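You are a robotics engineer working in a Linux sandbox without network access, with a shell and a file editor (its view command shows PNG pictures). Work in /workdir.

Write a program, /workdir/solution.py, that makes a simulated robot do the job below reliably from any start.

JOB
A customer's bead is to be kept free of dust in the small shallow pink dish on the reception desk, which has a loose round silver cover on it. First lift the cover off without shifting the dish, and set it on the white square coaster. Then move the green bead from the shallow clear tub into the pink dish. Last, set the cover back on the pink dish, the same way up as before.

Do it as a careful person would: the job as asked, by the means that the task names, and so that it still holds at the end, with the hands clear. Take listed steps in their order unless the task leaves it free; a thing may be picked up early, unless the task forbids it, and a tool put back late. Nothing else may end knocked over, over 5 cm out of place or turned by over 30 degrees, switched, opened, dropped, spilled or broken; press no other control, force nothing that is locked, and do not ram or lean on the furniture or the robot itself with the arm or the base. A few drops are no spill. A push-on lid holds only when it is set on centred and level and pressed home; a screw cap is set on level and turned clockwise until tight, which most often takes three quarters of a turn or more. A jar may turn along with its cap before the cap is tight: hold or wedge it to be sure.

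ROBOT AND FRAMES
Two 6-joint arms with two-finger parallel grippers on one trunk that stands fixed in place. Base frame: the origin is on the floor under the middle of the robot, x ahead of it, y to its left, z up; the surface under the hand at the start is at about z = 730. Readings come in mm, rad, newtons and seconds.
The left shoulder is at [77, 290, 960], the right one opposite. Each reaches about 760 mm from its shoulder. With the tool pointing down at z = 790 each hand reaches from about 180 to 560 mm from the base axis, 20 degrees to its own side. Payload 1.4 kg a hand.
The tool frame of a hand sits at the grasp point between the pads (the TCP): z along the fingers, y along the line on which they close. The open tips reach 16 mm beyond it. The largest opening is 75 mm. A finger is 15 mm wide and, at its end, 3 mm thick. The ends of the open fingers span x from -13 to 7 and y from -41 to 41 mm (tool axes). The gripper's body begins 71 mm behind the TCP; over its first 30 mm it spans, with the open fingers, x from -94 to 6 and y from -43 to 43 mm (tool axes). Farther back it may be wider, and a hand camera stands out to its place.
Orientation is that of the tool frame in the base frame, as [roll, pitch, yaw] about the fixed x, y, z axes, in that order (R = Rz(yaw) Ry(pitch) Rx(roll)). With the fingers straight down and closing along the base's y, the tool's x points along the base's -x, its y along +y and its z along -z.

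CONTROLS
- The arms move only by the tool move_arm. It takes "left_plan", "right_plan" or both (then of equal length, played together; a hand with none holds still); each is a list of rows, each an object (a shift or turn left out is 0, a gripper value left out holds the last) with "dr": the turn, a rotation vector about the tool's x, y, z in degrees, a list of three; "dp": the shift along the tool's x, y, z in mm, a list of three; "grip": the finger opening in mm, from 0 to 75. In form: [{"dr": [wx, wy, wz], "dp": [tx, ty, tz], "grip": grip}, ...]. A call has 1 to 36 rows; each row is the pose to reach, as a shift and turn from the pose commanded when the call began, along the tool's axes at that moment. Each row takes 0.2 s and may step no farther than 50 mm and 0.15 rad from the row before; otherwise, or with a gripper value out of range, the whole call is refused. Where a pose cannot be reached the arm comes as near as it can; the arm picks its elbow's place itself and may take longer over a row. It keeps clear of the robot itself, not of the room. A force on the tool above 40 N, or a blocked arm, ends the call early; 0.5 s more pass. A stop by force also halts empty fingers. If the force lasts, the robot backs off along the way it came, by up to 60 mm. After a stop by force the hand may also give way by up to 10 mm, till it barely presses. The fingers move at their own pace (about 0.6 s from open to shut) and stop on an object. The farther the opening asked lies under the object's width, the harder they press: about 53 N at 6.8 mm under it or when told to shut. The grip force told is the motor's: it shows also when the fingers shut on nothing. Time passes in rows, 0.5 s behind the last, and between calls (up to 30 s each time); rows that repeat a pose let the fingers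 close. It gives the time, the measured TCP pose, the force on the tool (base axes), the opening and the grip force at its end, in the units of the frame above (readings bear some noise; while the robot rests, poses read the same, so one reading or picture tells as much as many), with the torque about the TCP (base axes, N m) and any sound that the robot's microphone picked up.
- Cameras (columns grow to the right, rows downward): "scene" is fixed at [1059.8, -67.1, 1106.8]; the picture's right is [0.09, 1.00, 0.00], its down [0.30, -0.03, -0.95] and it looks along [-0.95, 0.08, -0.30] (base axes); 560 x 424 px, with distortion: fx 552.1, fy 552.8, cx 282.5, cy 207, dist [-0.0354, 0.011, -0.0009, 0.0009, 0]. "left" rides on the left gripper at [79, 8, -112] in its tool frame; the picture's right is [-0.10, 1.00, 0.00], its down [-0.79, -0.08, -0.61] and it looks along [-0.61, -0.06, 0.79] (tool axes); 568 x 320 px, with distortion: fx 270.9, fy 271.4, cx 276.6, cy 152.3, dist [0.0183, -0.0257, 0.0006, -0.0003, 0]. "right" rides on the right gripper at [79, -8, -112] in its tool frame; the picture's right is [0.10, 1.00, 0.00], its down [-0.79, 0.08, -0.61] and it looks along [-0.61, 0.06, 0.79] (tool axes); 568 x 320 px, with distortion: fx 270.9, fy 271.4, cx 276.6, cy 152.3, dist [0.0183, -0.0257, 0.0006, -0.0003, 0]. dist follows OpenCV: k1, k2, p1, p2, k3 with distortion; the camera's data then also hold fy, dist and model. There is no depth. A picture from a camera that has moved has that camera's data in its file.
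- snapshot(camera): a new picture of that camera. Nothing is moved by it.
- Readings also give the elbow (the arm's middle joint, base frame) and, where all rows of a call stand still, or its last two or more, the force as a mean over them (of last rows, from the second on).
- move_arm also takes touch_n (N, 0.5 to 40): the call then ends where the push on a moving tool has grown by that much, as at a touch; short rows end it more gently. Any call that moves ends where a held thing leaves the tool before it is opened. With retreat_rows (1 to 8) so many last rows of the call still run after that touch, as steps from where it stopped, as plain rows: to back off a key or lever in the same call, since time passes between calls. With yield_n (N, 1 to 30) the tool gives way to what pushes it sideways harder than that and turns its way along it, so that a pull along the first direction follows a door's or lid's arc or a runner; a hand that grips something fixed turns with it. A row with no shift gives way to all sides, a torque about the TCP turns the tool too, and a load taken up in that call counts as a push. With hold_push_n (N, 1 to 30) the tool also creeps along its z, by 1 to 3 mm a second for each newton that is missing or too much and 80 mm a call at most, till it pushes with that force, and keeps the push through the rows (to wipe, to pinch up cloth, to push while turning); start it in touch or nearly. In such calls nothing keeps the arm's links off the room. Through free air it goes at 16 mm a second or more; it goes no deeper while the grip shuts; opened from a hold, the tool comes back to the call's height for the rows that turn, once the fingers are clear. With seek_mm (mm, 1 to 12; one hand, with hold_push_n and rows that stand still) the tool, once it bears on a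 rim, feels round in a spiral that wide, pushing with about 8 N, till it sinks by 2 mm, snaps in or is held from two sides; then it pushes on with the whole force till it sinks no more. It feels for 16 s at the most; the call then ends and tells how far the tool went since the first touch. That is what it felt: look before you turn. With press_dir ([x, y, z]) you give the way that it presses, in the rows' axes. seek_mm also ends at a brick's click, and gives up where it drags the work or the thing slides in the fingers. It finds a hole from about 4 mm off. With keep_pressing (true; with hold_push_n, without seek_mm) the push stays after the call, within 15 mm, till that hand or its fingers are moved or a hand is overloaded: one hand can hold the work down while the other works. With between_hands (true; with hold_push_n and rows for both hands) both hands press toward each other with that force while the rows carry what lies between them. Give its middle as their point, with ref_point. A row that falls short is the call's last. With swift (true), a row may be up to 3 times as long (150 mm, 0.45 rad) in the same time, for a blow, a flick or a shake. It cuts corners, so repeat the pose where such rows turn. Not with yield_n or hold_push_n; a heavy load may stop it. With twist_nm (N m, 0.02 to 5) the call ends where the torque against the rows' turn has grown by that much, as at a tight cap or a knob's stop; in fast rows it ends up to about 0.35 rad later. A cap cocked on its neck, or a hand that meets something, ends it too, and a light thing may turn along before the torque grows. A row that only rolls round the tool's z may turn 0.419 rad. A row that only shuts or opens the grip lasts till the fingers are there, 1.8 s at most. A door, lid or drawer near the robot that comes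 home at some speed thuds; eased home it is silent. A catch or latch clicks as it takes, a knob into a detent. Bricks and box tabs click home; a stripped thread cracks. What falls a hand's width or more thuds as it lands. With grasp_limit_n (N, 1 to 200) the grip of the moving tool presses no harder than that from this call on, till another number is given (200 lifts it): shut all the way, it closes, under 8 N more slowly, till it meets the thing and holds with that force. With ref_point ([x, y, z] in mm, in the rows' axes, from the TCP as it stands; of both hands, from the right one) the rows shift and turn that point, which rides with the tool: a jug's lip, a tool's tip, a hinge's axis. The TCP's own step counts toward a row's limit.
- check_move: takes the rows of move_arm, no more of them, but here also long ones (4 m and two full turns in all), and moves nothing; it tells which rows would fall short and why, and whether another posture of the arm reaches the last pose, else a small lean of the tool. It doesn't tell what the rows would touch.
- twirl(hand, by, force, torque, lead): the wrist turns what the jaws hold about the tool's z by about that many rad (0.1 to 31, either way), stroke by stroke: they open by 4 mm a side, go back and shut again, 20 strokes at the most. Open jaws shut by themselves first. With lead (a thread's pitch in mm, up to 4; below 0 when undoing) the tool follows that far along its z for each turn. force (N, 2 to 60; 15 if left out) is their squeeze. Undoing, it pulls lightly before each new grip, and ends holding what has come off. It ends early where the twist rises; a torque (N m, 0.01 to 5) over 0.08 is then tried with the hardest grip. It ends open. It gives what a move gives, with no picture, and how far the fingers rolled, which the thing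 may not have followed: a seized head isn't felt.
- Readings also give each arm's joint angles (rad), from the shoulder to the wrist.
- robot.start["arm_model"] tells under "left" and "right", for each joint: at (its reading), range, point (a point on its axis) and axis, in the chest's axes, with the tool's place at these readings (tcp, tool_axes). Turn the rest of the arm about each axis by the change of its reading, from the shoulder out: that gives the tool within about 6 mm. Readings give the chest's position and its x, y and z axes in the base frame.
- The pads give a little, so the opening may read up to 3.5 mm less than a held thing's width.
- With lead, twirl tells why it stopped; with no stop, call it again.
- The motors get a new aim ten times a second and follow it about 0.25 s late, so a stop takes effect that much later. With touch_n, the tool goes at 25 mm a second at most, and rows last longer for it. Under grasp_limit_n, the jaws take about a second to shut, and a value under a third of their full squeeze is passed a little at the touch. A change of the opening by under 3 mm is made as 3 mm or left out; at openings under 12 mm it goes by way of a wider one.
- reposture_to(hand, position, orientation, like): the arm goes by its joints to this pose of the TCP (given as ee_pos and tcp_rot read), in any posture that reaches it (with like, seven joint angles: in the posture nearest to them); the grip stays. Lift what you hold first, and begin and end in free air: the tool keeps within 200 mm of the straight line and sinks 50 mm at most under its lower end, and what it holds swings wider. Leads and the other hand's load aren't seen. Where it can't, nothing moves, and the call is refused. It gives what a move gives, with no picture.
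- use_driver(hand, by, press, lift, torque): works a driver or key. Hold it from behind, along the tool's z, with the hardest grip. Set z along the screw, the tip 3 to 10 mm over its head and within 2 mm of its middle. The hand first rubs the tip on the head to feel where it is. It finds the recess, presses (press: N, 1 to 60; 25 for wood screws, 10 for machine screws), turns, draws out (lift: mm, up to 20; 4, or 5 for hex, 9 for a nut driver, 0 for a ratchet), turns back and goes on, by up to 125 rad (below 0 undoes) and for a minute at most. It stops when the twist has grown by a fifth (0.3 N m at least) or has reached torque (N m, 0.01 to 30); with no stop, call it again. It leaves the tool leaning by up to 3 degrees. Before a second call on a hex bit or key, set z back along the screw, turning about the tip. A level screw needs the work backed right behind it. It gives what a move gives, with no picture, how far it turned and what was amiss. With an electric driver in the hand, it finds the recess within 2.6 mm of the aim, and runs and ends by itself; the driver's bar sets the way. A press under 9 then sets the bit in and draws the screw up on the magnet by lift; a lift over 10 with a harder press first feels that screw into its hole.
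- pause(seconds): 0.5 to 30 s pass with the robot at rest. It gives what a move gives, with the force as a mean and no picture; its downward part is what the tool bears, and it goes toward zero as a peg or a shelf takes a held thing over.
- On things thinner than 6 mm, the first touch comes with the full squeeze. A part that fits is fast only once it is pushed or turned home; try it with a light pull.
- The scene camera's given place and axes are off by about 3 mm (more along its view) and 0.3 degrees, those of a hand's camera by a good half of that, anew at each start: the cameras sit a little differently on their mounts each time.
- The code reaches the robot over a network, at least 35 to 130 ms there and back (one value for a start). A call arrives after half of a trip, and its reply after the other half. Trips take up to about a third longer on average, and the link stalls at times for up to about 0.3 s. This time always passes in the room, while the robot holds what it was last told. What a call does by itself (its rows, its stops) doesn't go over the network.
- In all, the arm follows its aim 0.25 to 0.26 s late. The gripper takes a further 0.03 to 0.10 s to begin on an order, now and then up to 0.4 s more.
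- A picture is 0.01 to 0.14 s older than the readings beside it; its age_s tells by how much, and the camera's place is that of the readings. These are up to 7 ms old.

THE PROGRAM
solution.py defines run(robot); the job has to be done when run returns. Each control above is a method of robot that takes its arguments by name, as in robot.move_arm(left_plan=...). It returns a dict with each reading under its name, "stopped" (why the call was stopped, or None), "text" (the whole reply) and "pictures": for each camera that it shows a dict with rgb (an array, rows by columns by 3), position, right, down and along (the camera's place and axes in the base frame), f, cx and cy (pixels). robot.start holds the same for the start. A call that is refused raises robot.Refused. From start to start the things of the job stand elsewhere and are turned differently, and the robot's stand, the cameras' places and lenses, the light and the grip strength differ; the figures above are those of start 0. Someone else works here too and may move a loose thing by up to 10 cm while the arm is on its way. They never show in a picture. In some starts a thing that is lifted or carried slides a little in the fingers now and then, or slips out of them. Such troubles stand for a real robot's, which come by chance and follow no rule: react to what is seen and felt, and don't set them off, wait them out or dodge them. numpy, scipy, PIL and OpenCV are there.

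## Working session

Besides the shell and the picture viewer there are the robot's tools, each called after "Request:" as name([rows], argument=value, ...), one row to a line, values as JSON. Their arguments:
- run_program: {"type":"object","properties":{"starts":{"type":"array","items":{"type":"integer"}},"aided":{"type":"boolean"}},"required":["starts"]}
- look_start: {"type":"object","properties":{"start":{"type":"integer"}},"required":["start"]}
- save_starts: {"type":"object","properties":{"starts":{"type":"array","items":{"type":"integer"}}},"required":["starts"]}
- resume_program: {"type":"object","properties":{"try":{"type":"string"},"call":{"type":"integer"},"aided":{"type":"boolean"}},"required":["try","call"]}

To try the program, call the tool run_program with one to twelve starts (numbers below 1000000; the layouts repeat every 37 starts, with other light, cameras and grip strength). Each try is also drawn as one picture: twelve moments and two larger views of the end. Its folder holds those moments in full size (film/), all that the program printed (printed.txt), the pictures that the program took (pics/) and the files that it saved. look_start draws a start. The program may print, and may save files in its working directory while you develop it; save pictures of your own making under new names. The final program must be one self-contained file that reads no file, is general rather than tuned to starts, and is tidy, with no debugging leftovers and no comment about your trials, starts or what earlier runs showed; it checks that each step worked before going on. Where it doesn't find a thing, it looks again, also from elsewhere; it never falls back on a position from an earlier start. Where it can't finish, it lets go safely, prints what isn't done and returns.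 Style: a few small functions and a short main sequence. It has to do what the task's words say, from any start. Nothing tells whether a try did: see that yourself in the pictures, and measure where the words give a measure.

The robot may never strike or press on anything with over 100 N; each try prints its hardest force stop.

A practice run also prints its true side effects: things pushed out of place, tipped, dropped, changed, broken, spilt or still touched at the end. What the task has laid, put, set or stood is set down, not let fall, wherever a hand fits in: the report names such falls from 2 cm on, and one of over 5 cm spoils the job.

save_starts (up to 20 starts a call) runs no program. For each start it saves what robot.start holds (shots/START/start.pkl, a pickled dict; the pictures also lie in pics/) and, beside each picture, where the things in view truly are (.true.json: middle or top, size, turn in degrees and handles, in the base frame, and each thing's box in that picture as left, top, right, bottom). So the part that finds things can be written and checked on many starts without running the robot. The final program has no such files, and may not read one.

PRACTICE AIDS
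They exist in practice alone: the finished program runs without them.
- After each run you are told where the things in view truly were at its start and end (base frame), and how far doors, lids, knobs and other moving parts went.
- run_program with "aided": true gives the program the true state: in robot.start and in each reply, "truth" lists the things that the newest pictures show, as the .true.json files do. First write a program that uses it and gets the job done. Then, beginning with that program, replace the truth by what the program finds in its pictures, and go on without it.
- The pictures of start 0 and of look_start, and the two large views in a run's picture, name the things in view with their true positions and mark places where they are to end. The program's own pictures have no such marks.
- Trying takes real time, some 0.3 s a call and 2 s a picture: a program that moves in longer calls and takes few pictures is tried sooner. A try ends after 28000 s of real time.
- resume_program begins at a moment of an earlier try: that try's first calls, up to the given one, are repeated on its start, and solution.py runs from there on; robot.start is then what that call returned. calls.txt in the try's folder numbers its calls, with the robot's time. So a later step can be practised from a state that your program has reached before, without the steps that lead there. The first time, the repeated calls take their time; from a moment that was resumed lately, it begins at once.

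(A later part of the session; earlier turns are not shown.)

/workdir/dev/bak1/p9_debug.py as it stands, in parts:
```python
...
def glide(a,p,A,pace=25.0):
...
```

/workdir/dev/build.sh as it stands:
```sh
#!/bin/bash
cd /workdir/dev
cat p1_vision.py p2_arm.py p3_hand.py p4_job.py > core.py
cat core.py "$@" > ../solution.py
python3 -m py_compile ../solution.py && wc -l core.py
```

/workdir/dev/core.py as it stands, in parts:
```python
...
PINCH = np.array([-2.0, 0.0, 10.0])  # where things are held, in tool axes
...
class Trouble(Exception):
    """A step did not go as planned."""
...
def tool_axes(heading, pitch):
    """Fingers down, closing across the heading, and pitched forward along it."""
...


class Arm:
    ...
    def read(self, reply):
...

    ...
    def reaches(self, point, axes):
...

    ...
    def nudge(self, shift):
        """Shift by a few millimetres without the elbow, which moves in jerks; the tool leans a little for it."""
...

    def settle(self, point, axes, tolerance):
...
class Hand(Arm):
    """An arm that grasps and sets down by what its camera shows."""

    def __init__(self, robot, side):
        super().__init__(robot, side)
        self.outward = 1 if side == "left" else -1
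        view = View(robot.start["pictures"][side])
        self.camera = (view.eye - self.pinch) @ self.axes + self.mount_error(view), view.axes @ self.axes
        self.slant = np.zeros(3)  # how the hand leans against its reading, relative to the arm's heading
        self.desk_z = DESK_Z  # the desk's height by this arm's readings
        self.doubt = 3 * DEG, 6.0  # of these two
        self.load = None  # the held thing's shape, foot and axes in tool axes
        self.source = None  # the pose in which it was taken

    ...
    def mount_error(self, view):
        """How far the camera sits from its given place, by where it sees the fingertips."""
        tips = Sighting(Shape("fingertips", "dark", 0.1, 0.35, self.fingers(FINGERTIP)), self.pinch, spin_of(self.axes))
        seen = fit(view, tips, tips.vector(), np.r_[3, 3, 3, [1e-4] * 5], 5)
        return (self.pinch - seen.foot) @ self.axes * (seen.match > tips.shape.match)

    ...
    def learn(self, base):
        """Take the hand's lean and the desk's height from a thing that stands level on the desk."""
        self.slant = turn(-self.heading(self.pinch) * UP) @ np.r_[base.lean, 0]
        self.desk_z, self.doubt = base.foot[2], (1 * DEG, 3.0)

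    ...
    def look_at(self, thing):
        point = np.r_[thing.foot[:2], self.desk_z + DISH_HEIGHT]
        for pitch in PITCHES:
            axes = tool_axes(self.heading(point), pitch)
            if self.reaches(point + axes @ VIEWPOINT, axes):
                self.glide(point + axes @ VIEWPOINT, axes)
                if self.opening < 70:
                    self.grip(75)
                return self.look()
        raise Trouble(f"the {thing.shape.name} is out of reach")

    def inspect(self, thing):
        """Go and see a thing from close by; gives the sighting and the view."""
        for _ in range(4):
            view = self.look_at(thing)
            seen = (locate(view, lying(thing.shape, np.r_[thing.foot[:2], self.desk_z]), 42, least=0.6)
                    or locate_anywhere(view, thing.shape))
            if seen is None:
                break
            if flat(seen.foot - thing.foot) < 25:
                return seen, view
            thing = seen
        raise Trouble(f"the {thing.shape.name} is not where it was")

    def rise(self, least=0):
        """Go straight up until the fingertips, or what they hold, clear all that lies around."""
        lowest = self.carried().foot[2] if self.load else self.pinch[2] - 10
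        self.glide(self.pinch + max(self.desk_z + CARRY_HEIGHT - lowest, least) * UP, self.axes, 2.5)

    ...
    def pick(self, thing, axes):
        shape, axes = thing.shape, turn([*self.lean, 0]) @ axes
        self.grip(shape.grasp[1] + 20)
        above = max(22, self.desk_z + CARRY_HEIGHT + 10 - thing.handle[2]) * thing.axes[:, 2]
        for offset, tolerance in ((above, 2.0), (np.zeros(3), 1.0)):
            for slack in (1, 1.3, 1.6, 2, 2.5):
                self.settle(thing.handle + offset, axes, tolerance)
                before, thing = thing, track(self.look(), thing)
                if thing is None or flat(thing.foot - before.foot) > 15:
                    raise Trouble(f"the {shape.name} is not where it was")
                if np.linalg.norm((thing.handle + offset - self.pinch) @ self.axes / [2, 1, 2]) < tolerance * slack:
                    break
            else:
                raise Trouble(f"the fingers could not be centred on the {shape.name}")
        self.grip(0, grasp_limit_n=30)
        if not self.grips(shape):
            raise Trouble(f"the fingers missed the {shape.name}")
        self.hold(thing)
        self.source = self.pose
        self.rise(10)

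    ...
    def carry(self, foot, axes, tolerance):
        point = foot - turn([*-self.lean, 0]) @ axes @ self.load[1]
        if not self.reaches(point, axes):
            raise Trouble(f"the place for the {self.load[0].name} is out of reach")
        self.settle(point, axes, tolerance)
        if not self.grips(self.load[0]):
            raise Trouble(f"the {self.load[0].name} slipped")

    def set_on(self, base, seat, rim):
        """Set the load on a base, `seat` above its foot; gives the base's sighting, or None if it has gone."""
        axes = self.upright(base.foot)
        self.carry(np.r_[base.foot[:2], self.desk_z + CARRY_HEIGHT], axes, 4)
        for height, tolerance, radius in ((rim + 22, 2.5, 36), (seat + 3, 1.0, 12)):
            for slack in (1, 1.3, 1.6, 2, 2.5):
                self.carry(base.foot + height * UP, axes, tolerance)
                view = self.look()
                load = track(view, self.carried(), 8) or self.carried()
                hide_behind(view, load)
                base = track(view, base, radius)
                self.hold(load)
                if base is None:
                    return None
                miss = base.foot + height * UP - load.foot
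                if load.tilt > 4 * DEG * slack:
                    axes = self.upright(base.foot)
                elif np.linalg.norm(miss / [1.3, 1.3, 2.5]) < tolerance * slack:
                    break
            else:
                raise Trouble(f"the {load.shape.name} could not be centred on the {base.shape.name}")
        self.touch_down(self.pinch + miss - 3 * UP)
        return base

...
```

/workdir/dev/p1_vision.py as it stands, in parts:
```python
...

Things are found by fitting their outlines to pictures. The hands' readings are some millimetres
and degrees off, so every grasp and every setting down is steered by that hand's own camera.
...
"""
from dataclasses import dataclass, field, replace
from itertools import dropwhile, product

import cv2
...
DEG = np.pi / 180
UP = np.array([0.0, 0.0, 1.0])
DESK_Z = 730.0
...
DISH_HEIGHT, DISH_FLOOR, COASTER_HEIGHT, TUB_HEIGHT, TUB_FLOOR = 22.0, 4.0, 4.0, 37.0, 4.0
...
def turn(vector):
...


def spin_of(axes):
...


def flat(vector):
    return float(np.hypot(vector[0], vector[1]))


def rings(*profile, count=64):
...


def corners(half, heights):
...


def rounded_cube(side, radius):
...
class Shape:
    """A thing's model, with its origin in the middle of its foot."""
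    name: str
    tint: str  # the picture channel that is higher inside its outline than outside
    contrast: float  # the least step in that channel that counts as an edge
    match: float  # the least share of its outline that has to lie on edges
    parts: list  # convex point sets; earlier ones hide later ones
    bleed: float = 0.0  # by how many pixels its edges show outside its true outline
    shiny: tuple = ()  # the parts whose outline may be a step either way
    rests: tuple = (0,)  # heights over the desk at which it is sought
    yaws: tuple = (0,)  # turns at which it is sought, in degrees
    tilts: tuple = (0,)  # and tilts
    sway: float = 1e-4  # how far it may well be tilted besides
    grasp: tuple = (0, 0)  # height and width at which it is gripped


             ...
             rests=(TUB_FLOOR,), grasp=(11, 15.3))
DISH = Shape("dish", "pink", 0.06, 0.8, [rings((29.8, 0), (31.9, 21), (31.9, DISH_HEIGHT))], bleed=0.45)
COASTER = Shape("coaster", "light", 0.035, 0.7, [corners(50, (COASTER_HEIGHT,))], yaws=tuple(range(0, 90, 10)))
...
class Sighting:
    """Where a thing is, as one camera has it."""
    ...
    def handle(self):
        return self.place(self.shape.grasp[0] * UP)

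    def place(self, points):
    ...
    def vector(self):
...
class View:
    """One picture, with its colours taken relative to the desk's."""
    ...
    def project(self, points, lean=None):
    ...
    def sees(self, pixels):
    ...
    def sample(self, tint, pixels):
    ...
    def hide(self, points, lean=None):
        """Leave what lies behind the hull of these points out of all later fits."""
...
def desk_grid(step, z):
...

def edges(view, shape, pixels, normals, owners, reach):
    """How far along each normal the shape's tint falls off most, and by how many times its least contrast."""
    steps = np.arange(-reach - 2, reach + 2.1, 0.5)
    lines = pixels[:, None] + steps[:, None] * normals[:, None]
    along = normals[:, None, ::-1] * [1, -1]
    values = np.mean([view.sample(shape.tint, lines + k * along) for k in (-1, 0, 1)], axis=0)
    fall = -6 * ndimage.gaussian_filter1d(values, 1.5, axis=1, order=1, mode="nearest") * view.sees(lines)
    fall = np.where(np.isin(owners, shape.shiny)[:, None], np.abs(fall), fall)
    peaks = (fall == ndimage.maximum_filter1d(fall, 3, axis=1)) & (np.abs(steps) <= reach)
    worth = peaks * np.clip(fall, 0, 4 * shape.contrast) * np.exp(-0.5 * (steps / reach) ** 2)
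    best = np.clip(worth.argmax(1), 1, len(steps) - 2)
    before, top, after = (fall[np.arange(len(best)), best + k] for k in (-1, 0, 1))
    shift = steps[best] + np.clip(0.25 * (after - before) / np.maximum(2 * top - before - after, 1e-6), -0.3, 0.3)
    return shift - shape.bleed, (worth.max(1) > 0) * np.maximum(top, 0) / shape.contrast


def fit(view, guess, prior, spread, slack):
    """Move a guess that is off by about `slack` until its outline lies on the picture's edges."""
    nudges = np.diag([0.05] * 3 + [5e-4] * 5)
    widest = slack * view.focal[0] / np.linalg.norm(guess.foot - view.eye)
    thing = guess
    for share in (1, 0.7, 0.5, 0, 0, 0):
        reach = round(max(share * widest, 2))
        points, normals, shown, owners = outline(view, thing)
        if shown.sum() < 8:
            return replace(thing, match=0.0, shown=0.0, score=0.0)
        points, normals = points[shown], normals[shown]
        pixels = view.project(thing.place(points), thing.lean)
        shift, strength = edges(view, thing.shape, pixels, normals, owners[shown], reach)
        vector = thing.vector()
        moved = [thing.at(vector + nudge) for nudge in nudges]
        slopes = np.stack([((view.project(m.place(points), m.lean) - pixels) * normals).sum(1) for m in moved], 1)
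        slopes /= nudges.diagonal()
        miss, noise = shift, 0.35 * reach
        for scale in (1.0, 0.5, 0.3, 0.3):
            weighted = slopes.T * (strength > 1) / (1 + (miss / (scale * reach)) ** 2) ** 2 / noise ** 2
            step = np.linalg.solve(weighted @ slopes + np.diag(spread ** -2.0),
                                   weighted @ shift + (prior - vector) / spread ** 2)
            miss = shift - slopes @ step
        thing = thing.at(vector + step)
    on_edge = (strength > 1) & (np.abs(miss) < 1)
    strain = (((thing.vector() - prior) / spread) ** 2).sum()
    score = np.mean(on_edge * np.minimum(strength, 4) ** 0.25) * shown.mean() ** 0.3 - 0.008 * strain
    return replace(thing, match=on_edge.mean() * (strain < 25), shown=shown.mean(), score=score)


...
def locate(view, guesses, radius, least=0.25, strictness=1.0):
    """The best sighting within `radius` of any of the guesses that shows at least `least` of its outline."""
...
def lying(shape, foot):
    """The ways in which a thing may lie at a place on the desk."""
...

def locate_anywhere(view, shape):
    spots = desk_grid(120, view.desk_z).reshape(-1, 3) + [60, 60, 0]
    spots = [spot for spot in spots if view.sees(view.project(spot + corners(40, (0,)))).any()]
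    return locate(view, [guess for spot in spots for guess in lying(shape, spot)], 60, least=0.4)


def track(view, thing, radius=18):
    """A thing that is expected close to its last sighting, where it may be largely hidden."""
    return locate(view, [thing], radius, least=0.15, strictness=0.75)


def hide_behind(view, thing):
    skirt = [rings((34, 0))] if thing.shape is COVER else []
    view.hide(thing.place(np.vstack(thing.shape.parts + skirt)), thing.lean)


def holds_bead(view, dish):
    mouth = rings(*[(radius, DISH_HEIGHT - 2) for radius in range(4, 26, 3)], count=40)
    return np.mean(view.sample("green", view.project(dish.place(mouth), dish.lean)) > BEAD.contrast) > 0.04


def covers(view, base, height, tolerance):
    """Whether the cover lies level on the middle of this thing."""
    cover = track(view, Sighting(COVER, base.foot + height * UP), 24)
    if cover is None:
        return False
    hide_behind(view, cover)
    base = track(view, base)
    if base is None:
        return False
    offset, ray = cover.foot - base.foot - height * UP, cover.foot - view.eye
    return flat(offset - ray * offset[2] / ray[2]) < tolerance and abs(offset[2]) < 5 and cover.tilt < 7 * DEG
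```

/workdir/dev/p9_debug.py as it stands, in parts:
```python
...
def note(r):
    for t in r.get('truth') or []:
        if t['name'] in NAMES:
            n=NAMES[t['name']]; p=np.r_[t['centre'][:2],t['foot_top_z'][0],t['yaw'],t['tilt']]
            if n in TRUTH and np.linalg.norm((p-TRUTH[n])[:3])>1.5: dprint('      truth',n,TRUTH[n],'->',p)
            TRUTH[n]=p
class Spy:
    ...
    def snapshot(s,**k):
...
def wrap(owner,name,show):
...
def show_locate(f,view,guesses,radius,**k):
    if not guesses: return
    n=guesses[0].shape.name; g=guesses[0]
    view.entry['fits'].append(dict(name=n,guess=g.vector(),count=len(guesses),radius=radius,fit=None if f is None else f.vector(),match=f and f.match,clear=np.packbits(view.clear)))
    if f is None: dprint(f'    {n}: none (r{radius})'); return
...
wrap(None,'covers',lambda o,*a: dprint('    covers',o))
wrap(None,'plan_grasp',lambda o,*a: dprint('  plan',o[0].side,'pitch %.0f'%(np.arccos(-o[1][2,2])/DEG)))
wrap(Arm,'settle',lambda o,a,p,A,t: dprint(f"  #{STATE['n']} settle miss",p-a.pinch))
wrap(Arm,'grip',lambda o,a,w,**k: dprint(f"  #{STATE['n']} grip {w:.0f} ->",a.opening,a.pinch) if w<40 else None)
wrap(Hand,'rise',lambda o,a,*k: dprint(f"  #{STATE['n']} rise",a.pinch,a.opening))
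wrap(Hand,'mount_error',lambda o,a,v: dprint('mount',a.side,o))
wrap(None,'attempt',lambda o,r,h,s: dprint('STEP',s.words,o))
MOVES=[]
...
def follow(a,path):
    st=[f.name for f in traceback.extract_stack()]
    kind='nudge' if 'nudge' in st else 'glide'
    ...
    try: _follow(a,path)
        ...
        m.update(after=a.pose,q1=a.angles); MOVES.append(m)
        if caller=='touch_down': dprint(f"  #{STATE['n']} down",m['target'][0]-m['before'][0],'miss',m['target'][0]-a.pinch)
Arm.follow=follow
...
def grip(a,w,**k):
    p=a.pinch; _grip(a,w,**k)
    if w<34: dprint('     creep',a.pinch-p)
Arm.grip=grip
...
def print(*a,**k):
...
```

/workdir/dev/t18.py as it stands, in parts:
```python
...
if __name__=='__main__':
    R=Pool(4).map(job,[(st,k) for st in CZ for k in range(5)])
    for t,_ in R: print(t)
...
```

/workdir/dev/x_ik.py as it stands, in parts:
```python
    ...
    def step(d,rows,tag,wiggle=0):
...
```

View /workdir/dev/z.png

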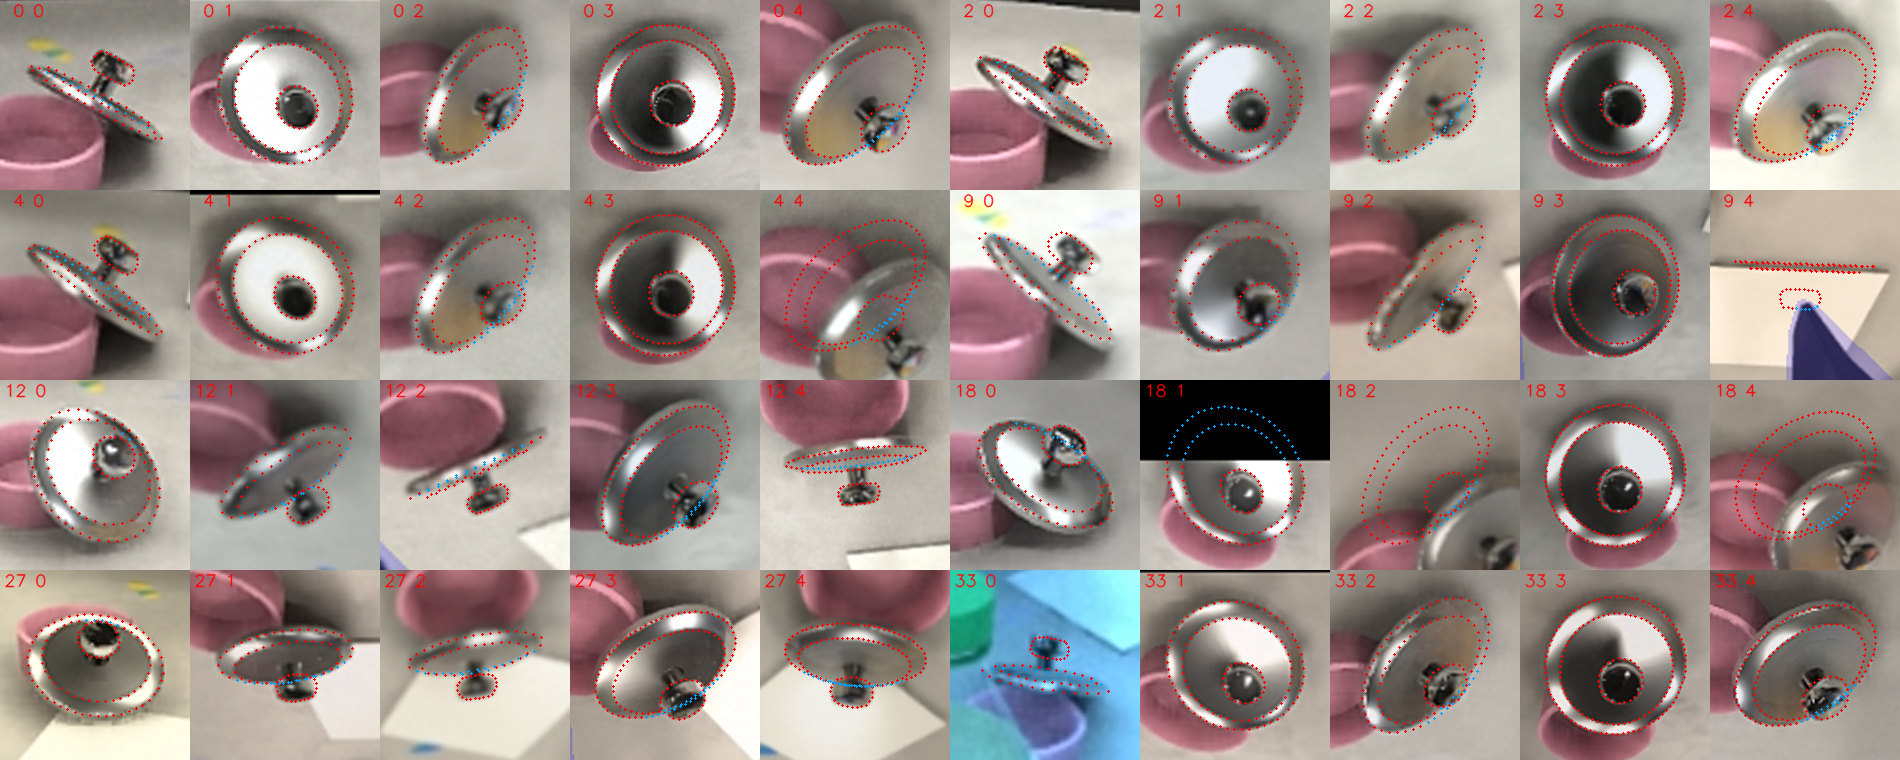

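```bash
cd /workdir/dev; python3 - <<'E'
p='/workdir/dev/p1_vision.py'; s=open(p).read()
s=s.replace('''from dataclasses import dataclass, field, replace
from itertools import dropwhile, product
''','''from contextlib import suppress
from dataclasses import dataclass, field, replace
from functools import partial
from itertools import dropwhile, product
''')
s=s.replace('''def flat(vector):''','''def tipped(axis):
    """The least turn that takes the vertical to this axis."""
    return turn(np.cross(UP, axis) / np.sinc(np.arccos(min(axis[2], 1)) / np.pi))


def flat(vector):''')
a=s.index('    grasp: tuple = (0, 0)'); b=s.index('DISH = Shape(')
s=s[:a]+'''    grip_height: float = 0.0
    grip_width: float = 0.0
    grip_gap: float = 0.0  # the opening with which the fingers come and go


COVER = Shape("cover", "dark", 0.07, 0.58,
              [rings((8.3, 18), (10, 20.4), (10, 23), (8.1, 26.7), (5, 27)), rings((27.1, 8)), rings((34, 5))],
              shiny=(1,), rests=(COASTER_HEIGHT, DISH_HEIGHT), sway=2 * DEG, grip_height=22, grip_width=20, grip_gap=40)
LEANING_COVER = replace(COVER, match=0.55, shiny=(1, 2), rests=(19,), yaws=tuple(range(0, 360, 20)), tilts=(23, 38),
                        sway=5 * DEG)
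BEAD = Shape("bead", "green", 0.06, 0.7, [rounded_cube(15.6, 2.5)], bleed=-0.55, rests=(TUB_FLOOR,), yaws=(-30, 0, 30),
             grip_height=11, grip_width=15.3, grip_gap=27)
'''+s[b:]
s=s.replace('self.shape.grasp[0] * UP','self.shape.grip_height * UP')
s=s.replace('''        points, normals = points[shown], normals[shown]
''','''        points, normals, owners = points[shown], normals[shown], owners[shown]
''').replace('owners[shown], reach)','owners, reach)')
s=s.replace('''    return replace(thing, match=on_edge.mean() * (strain < 25), shown=shown.mean(), score=score)
''','''    whole = all(on_edge[owners == part].mean() > 0.25 for part in set(owners) if np.sum(owners == part) >= 20)
    return replace(thing, match=on_edge.mean() * (whole and strain < 25), shown=shown.mean(), score=score)
''')
a=s.index('def locate_anywhere')
s=s[:a]+'''def locate_anywhere(view, shape):
    spots = desk_grid(120, view.desk_z).reshape(-1, 3) + [60, 60, 0]
    spots = [spot for spot in spots if view.sees(view.project(spot + corners(40, (0,)))).any()]
    return locate(view, [guess for spot in spots for guess in lying(shape, spot)], 60, least=0.4)


def locate_near(view, shape, place, radius):
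    """A thing around a place; the cover may also lean on something there."""
    for model in (COVER, LEANING_COVER) if shape.name == COVER.name else (shape,):
        thing = locate(view, lying(model, np.r_[place[:2], view.desk_z]), radius, least=0.6)
        if thing:
            return thing


def track(view, thing, radius=18):
    """A thing that is expected close to its last sighting, where it may be largely hidden."""
    return locate(view, [thing], radius, least=0.15, strictness=0.75)


def hide_behind(view, thing):
    points = np.vstack(thing.shape.parts)
    view.hide(thing.place(np.vstack([points, points * [1, 1, 0]])), thing.lean)


def level_with(view, thing, place):
    """A sighting slid along its line of sight to the height of a place; a picture tells distance poorly."""
    ray = thing.foot - view.eye
    return thing.foot + ray * (place - thing.foot)[2] / ray[2]


def holds_bead(view, dish):
    mouth = rings(*[(radius, DISH_HEIGHT - 2) for radius in range(4, 26, 3)], count=40)
    return np.mean(view.sample("green", view.project(dish.place(mouth), dish.lean)) > BEAD.contrast) > 0.04


def covers(view, base, height, tolerance):
    """Whether the cover lies level on the middle of this thing."""
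    cover = track(view, Sighting(COVER, base.foot + height * UP), 24)
    if cover is None or cover.tilt > 7 * DEG:
        return False
    hide_behind(view, cover)
    base = track(view, base)
    if base is None:
        return False
    offset, ray = cover.foot - base.foot - height * UP, cover.foot - view.eye
    return flat(offset - ray * offset[2] / ray[2]) < tolerance and abs(offset[2]) < 5
'''
a=s.index('def level_with'); b=s.index('def holds_bead'); s=s[:a]+s[b:]
open(p,'w').write(s)
E
cat > p3_hand.py <<'E'


# ---------------------------------------------------------------- handling

# One finger in tool axes, with y counted from its pad: its tip, and a hull around all of it.
FINGERTIP = np.array([[5.5, 0.15, 14.75], [5.5, 2.95, 14.75], [-5.6, 0.15, 14.75], [-5.6, 2.95, 14.75],
                      [6.5, 0.15, -5.25], [6.5, 5.7, -5.25], [-22.5, 0.15, -5.25], [-22.5, 8, -5.25]])
FINGER = np.vstack([FINGERTIP, [[6, 17, -25], [-45, 36, -45], [6, 32, -71], [6, -1, -71], [-90, -1, -71]]])
PALM = np.array(list(product((6, -94), (-70, 70), (-68, -90)))) - PINCH
VIEWPOINT = np.array([23.0, 0.0, -87.0])  # from a thing to where the pinch is for a good view of it, in tool axes
CARRY_HEIGHT = TUB_HEIGHT + 9  # of a carried thing's foot over the desk
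PITCHES = np.arange(18, 50, 3) * DEG  # the farther a place, the more the hand has to pitch to reach it
SLACKS = (1, 1.3, 1.6, 2, 2.5)  # by which a tolerance is widened from one correction to the next
GRIP_FORCE = 30


class Hand(Arm):
    """An arm that grasps and sets down by what its camera shows."""

    def __init__(self, robot, side, places):
        super().__init__(robot, side)
        self.outward = 1 if side == "left" else -1
        self.places = places  # where each thing was last seen or let go, by its name
        view = View(robot.start["pictures"][side])
        self.camera = (view.eye - self.pinch) @ self.axes + self.mount_error(view), view.axes @ self.axes
        self.slant = np.zeros(3)  # how the hand leans against its reading, relative to the arm's heading
        self.desk_z = DESK_Z  # the desk's height by this arm's readings
        self.doubt = 3 * DEG, 6.0  # of these two
        self.load = None  # the held thing's shape, foot and axes in tool axes
        self.source = self.pose  # in which it was taken
        self.gap = 0  # the opening that frees it

    def fingers(self, points):
        return [(points + [0, self.opening / 2, 0]) * [1, side, 1] - PINCH for side in (-1, 1)]

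    def mount_error(self, view):
        """How far the camera sits from its given place, by where it sees the fingertips."""
        tips = Sighting(Shape("fingertips", "dark", 0.1, 0.35, self.fingers(FINGERTIP)), self.pinch, spin_of(self.axes))
        seen = fit(view, tips, tips.vector(), np.r_[3, 3, 3, [1e-4] * 5], 5)
        return (self.pinch - seen.foot) @ self.axes * (seen.match > tips.shape.match)

    @property
    def lean(self):
        return (turn(self.heading(self.pinch) * UP) @ self.slant)[:2]

    @property
    def true_axes(self):
        return turn([*-self.lean, 0]) @ self.axes

    def can_work(self, point, axes):
        """Whether the hand can come down to this pose, with reach to spare and its body clear of the desk."""
        body = point + np.vstack([PALM, self.camera[0] - [0, 0, 1]]) @ axes.T
        spare = turn(self.heading(point) * UP) @ [12, 0, 40]
        return body[:, 2].min() > self.desk_z + 42 and self.reaches(point + spare, axes)

    def look(self):
        picture = self.robot.snapshot(camera=self.side)["pictures"][self.side]
        right, down, along = self.camera[1] @ self.axes.T
        picture = dict(picture, position=self.pinch + self.axes @ self.camera[0], right=right, down=down, along=along)
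        view = View(picture, self.pinch, self.lean, self.desk_z, self.doubt)
        for part in self.fingers(FINGER) + [PALM]:
            view.hide(self.pinch + part @ self.axes.T, (0, 0))
        return view

    def learn(self, base):
        """Take the hand's lean and the desk's height from a thing that stands level on the desk."""
        self.slant = turn(-self.heading(self.pinch) * UP) @ np.r_[base.lean, 0]
        self.desk_z, self.doubt = base.foot[2], (1 * DEG, 3.0)

    def park(self):
        point = np.array([290.0, 250.0 * self.outward, DESK_Z + 200])
        if np.linalg.norm(point - self.pinch) > 20:
            self.glide(point, tool_axes(self.heading(point), 15 * DEG))

    def look_out(self, pitch):
        self.glide(np.array([300.0, 150.0 * self.outward, DESK_Z + 230]), tool_axes(0, pitch))
        view = self.look()
        self.park()
        return view

    def look_at(self, thing):
        point = np.r_[thing.foot[:2], self.desk_z + DISH_HEIGHT]
        for pitch in PITCHES:
            axes = tool_axes(self.heading(point), pitch)
            if self.reaches(point + axes @ VIEWPOINT, axes):
                self.glide(point + axes @ VIEWPOINT, axes)
                if self.opening < 70:
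                    self.grip(75)
                return self.look()
        raise Trouble(f"the {thing.shape.name} is out of reach")

    def inspect(self, thing):
        """Go and see a thing from close by; gives the sighting and the view."""
        for _ in range(4):
            view = self.look_at(thing)
            seen = locate_near(view, thing.shape, thing.foot, 42) or locate_anywhere(view, thing.shape)
            if seen is None:
                break
            self.places[thing.shape.name] = seen.foot
            if flat(seen.foot - thing.foot) < 25:
                return seen, view
            thing = seen
        raise Trouble(f"the {thing.shape.name} is not where it was")

    def rise(self, least=0):
        """Go straight up until the fingertips, or what they hold, clear all that lies around."""
        lowest = self.carried().foot[2] if self.load else self.pinch[2] - 10
        height = max(self.desk_z + CARRY_HEIGHT - lowest, least)
        if height > 0:
            self.glide(self.pinch + height * UP, self.axes, 2.5)

    def hold(self, thing):
        self.load = thing.shape, (thing.foot - self.pinch) @ self.true_axes, self.true_axes.T @ thing.axes

    def carried(self):
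        shape, foot, axes = self.load
        return Sighting(shape, self.pinch + self.true_axes @ foot, spin_of(self.true_axes @ axes), self.lean)

    def grips(self, shape):
        return -3 < self.opening - shape.grip_width < 1.2

    def pick(self, thing, axes):
        shape, axes = thing.shape, turn([*self.lean, 0]) @ axes
        self.gap = shape.grip_gap
        self.grip(self.gap)
        above = max(22, self.desk_z + CARRY_HEIGHT + 10 - thing.handle[2]) * thing.axes[:, 2]
        for offset, tolerance in ((above, 1.8), (np.zeros(3), 1.0)):
            for slack in SLACKS:
                self.settle(thing.handle + offset, axes, tolerance)
                before, thing = thing, track(self.look(), thing)
                if thing is None or flat(thing.foot - before.foot) > 15:
                    raise Trouble(f"the {shape.name} is not where it was")
                if np.linalg.norm((thing.handle + offset - self.pinch) @ self.axes / [2, 1, 2]) < tolerance * slack:
                    break
            else:
                raise Trouble(f"the fingers could not be centred on the {shape.name}")
        self.grip(0, grasp_limit_n=GRIP_FORCE)
        if not self.grips(shape):
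            raise Trouble(f"the fingers missed the {shape.name}")
        self.hold(thing)
        self.source = self.pose
        self.rise(10)

    def upright(self, point):
        """Tool axes that hold the load level and are pitched toward a point."""
        axes = tipped(self.carried().axes[:, 2]).T @ self.axes
        return turn((self.heading(point) - np.arctan2(axes[1, 2], axes[0, 2])) * UP) @ axes

    def carry(self, foot, axes, tolerance):
        point = foot - turn([*-self.lean, 0]) @ axes @ self.load[1]
        if not self.reaches(point, axes):
            raise Trouble(f"the place for the {self.load[0].name} is out of reach")
        self.settle(point, axes, tolerance)
        if not self.grips(self.load[0]):
            raise Trouble(f"the {self.load[0].name} slipped")

    def watch_load(self, view):
        """See whether the load has slid in the fingers, and leave it out of the view."""
        before = self.carried()
        load = track(view, before, 8) or before
        if load.shape is BEAD:  # too little of it shows to tell its distance, so it is taken to slide straight down
            ray = load.foot - view.eye
            load = replace(load, foot=load.foot + ray * ((before.foot - load.foot)[:2] @ ray[:2]) / flat(ray) ** 2)
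        hide_behind(view, load)
        self.hold(load)
        return load

    def set_on(self, base, step):
        """Set the load on a base; gives the base's sighting, or None if it has gone."""
        axes = self.upright(base.foot)
        self.carry(np.r_[base.foot[:2], self.desk_z + CARRY_HEIGHT], axes, 4)
        for height, tolerance, radius in ((step.rim + 22, 3.0, 36), (step.seat + 3.5, step.play, 12)):
            for slack in SLACKS:
                self.carry(base.foot + height * UP, axes, tolerance)
                view = self.look()
                load = self.watch_load(view)
                base = track(view, base, radius)
                if base is None:
                    return None
                miss = base.foot + height * UP - load.foot
                if load.tilt > 4 * DEG * slack:
                    axes = self.upright(base.foot)
                elif flat(miss) < tolerance * slack and abs(miss[2]) < 2.5 * slack:
                    break
            else:
                raise Trouble(f"the {load.shape.name} could not be centred on the {base.shape.name}")
        self.nudge(base.foot + step.seat * UP - load.foot)
        self.let_go()
        return base

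    def let_go(self):
        if self.load:
            self.places[self.load[0].name] = self.carried().foot
        self.load = None
        if self.opening < self.gap - 3:
            self.grip(self.gap)
            self.rise(22)

    def put_back(self):
        """Lower the load to where it was taken, if the fingers still hold it."""
        self.grip(0)
        if self.grips(self.load[0]):
            self.rise()
            point, axes = self.source
            self.settle(np.r_[point[:2], max(self.pinch[2], point[2] + 10)], axes, 2)
            self.settle(point + 4 * UP, axes, 1)
            self.nudge(point - self.pinch)

    def withdraw(self):
        """Get out of the way with empty fingers, whatever has happened."""
        for may_put_back in (True, True, False):
            with suppress(Trouble, self.robot.Refused):
                if self.load and may_put_back:
                    self.put_back()
                self.let_go()
                self.rise()
                return self.park()
E
sed -i 's/self.camera\[0\] - \[0, 0, 1\]/self.camera[0]/' p3_hand.py
cat > p4_job.py <<'E'


# ---------------------------------------------------------------- the job

@dataclass
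class Step:
    words: str
    shape: Shape
    base: Shape
    seat: float  # height over the base's foot at which the thing comes to lie
    rim: float  # height of the base
    play: float  # how far from the base's middle it is brought

    def done(self, view, base):
        if self.shape is BEAD:
            base = track(view, base)
            return base is not None and holds_bead(view, base)
        if self.base is DISH:
            return covers(view, base, self.seat, 3.5) and not holds_bead(view, base)
        return covers(view, base, self.seat, 12)


UNCOVER = Step("setting the cover on the coaster", COVER, COASTER, COASTER_HEIGHT, COASTER_HEIGHT, 3.0)
FILL = Step("moving the bead into the dish", BEAD, DISH, DISH_FLOOR, DISH_HEIGHT, 3.0)
CLOSE = Step("setting the cover back on the dish", COVER, DISH, DISH_HEIGHT, DISH_HEIGHT, 1.3)
STEPS = [UNCOVER, FILL, CLOSE]
ROUNDS = 8


def plan_grasp(hands, thing, base):
    """The hand and tool axes, as steep as can be, with which both the thing and its base are within reach."""
    for pitch, hand in product(PITCHES, sorted(hands, key=lambda hand: -hand.outward * (thing.foot + base.foot)[1])):
        if not hand.can_work(base.foot + 26 * UP, tool_axes(hand.heading(base.foot), pitch)):
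            continue
        heading = hand.heading(thing.foot)
        if thing.shape is BEAD:
            turns = [(thing.spin[2] - heading + 45 * DEG) % (90 * DEG) - 45 * DEG]
        else:
            turns = np.array([0, 30, -30, 60, -60, 90, -90]) * DEG
        for angle in turns:
            axes = tipped(thing.axes[:, 2]) @ tool_axes(heading + angle, pitch)
            if hand.can_work(thing.handle, axes):
                return hand, axes
    raise Trouble(f"no hand reaches both the {thing.shape.name} and the {base.shape.name}")


class Job:
    def __init__(self, robot):
        self.robot, self.places, self.failures = robot, {}, 0
        self.hands = [Hand(robot, side, self.places) for side in ("left", "right")]

    def overview(self):
        return View(self.robot.snapshot(camera="scene")["pictures"]["scene"])

    def search(self, shape):
        """A thing as the fixed camera or a free hand sees it from afar, or else the place where it was last."""
        looks = [self.overview] + [partial(hand.look_out, pitch * DEG)
                                   for pitch in (30, 10) for hand in self.hands if not hand.load]
        last = self.places.get(shape.name)
        for look in np.roll(looks, -(self.failures // 2)):
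            view = look()
            thing = locate_anywhere(view, shape) or last is not None and locate_near(view, shape, last, 60)
            if thing:
                return thing
        if last is None:
            raise Trouble(f"the {shape.name} was not found")
        return Sighting(shape, np.r_[last[:2], DESK_Z + shape.rests[0]])

    def transfer(self, step):
        base, thing = self.search(step.base), self.search(step.shape)
        hand = plan_grasp(self.hands, thing, base)[0]
        base, view = hand.inspect(base)
        hand.learn(base)
        if step is CLOSE and not holds_bead(view, base):
            raise Trouble("the bead does not show in the dish")
        if step.done(view, base):
            return
        thing = hand.inspect(thing)[0]
        hand.pick(thing, plan_grasp([hand], thing, base)[1])
        for _ in range(3):
            base = hand.set_on(base, step)
            if base:
                break
            hand.rise()
            base = self.search(step.base)
        if hand.load or not step.done(hand.look_at(base), base):
            raise Trouble(f"the {step.shape.name} is not in its place")

    def attempt(self, step):
        """Do a step unless it is done already, and get the hands clear; tells whether it is done."""
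        try:
            self.transfer(step)
            return True
        except (Trouble, self.robot.Refused) as trouble:
            print(f"While {step.words}: {trouble}.")
            self.failures += 1
            return False
        finally:
            self.withdraw()

    def withdraw(self):
        for hand in self.hands:
            hand.withdraw()


def run(robot):
    job = Job(robot)
    job.withdraw()
    for _ in range(ROUNDS):
        left = list(dropwhile(job.attempt, STEPS))
        if not left:
            return print("Done: the bead lies in the dish and the cover is back on it.")
    print("Not done: " + ", ".join(step.words for step in left) + ".")
E
python3 - <<'E'
p='/workdir/dev/p9_debug.py'; s=open(p).read()
s=s.replace("f.shape.grasp[0]","f.shape.grip_height").replace("wrap(None,'attempt',lambda o,r,h,s:","wrap(Job,'attempt',lambda o,r,s:")
s=s.replace("caller=='touch_down'","caller in('set_on','put_back')").replace("if w<34:","if w<41:").replace("if w<40 else","if w<41 else")
s=s.replace("n=guesses[0].shape.name; g","n=guesses[0].shape.name; n2=n+'(leaning)'*(guesses[0].shape is LEANING_COVER); g").replace("f'    {n}: ","f'    {n2}: ")
s=s.replace("p=np.r_[t['centre'][:2],t['foot_top_z'][0],t['yaw'],t['tilt']]","p=np.r_[t['centre'][:2],t['foot_top_z'][0],t['yaw'],t['tilt'],t['centre'][2]]")
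s=s.replace("'pitch %.0f'%(np.arccos(-o[1][2,2])/DEG)","'pitch %.0f'%(np.arccos(-o[1][2,2])/DEG),'z',o[1][:,2]*10,'y',o[1][:,1]*10")
open(p,'w').write(s)
E
./build.sh p9_debug.py; cat t4.py; sed -i 's/for k in range(5)\])/for k in range(5)])/' t18.py; python3 t18.py | cut -c1-20,80-
```

```text
801 core.py
from vt import *
from p1_vision import *
import json,glob,time
from multiprocessing import Pool
SH={'plug':COVER,'resin mould':DISH,'letter bead':BEAD,'blank coaster':COASTER}
def one(s):
    d=pickle.load(open(f'../shots/{s}/start.pkl','rb')); T={}
    for f in glob.glob(f'../shots/{s}/pics/*.true.json'):
        j=json.load(open(f))
        for t in (j if isinstance(j,list) else j['things']): T[t['name']]=t
    v=View(d['pictures']['scene']); out=f'{s:2d}'
    for n,sh in SH.items():
        t0=time.time(); f=locate_anywhere(v,sh); t=np.r_[T[n]['centre'][:2],T[n]['foot_top_z'][0]]
        out+=' | %s '%sh.name+('None' if f is None else '%s m%.2f s%.2f'%(np.round(f.foot-t).astype(int),f.match,f.shown))+' %.0fs'%(time.time()-t0)
    return out
if __name__=='__main__':
    for o in Pool(2).imap(one,range(40)): print(o,flush=True)
 0 0 t2.8 foot z 751     | m0.84 sc1.10 err [ 4.9 -1.8  0.1] ang 4                    
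 0 1 t2.4 foot z 751     | m0.91 sc1.27 err [ 3.  -3.9 -5.7] ang 3                    
 0 2 t3.3 foot z 751     | m0.66 sc0.82 err [-1.6  3.5 -4. ] ang 7                    
 0 3 t2.9 foot z 751     | m0.83 sc1.13 err [ 2.1 -2.9 -2.4] ang 2                    
 0 4 t3.5 foot z 751     | m0.62 sc0.75 err [-1.3 -0.4 -1.6] ang 4                    
 2 0 t2.3 foot z 749     | m0.92 sc1.22 err [-4.7 -1.8 -0. ] ang 3                    
 2 1 t2.6 foot z 749     | m0.78 sc1.07 err [10.  -6.4 -0.5] ang 3                    
 2 2 t3.2 foot z 749     | m0.67 sc0.82 err [11.4  1.2 -1. ] ang 1                    
 2 3 t2.4 foot z 749     | m0.78 sc1.06 err [ 2.4 -5.3  0.7] ang 3                    
 2 4 t3.9 foot z 749     | m0.57 sc0.67 err [ 3.6 -0.7  1.8] ang 4                    
 4 0 t2.4 foot z 750     | m0.82 sc1.06 err [-2.9 -4.3 -0.9] ang 1                    
 4 1 t2.4 foot z 750     | m0.85 sc1.13 err [-0.7 -9.7 -4.3] ang 2                    
 4 2 t3.2 foot z 750     | m0.65 sc0.77 err [ 7.5 15.6  3.6] ang 2                    
 4 3 t2.5 foot z 750     | m0.74 sc0.99 err [ 2.3 -4.7 -0.8] ang 3                    
 4 4 t3.7 foot z 750     | m0.56 sc0.62 err [ 1.6 15.5  8.8] ang 3                    
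 9 0 t2.3 foot z 753     | m0.72 sc0.93 err [-3.5 -2.1 -2.4] ang 4                    
 9 1 t2.3 foot z 753     | m0.61 sc0.80 err [ 15.8 -14.2  -0.2] ang 8                 
 9 2 t2.9 foot z 753     | m0.63 sc0.80 err [-10.3  -0.9  -5.4] ang 5                 
 9 3 t2.5 foot z 753     | m0.74 sc0.97 err [ 2.  -8.6  0.1] ang 5                    
 9 4 t3.9 foot z 753     | m0.79 sc0.96 err [-0.5 -3.7 -4.1] ang 2                    
12 0 t2.4 foot z 751     | m0.80 sc1.07 err [-3.6 -5.5 -2.5] ang 4                    
12 1 t2.2 foot z 751     | m0.71 sc0.90 err [ 2.9 -1.2 -2.3] ang 2                    
12 2 t3.4 foot z 751     | m0.85 sc1.10 err [18.9 26.6  3. ] ang 9                    
12 3 t2.6 foot z 751     | m0.66 sc0.84 err [ 2.8 -5.5 -1.8] ang 3                    
12 4 t3.7 foot z 751     | m0.77 sc0.92 err [ 5.1 13.1  2.3] ang 3                    
18 0 t2.3 foot z 746     | m0.76 sc0.98 err [ 1.2 -0.7  1.6] ang 1                    
18 1 t2.4 foot z 746     | m0.73 sc0.85 err [ 0.9  7.8 -7.3] ang 1                    
18 2 t3.3 foot z 746     | none                                                       
18 3 t2.6 foot z 746     | m0.84 sc1.12 err [ 0.1  8.3 -7.5] ang 3                    
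18 4 t3.3 foot z 746     | none                                                       
27 0 t2.5 foot z 748     | m0.76 sc1.04 err [-2.8 -2.9  1.5] ang 1                    
27 1 t3.2 foot z 748     | m0.74 sc0.95 err [  5.3 -19.    1.6] ang 4                 
27 2 t2.3 foot z 748     | m0.79 sc1.00 err [-2.3 14.7  3.2] ang 2                    
27 3 t3.6 foot z 748     | m0.69 sc0.90 err [  0.5 -10.    2. ] ang 2                 
27 4 t2.6 foot z 748     | m0.72 sc0.87 err [0.2 9.4 1.9] ang 2                       
33 0 t2.2 foot z 745     | m0.75 sc0.98 err [ 9.3 -5.5  4.6] ang 3                    
33 1 t2.1 foot z 745     | m0.83 sc1.12 err [-4.2 -4.9  1. ] ang 2                    
33 2 t1.6 foot z 745     | m0.66 sc0.82 err [ 0.7 -0.3 -0.1] ang 7                    
33 3 t1.2 foot z 745     | m0.80 sc1.09 err [ 1.8 -4.3  0.2] ang 1                    
33 4 t2.2 foot z 745     | m0.65 sc0.80 err [ 5.2 -2.7 -1.7] ang 4                    
```

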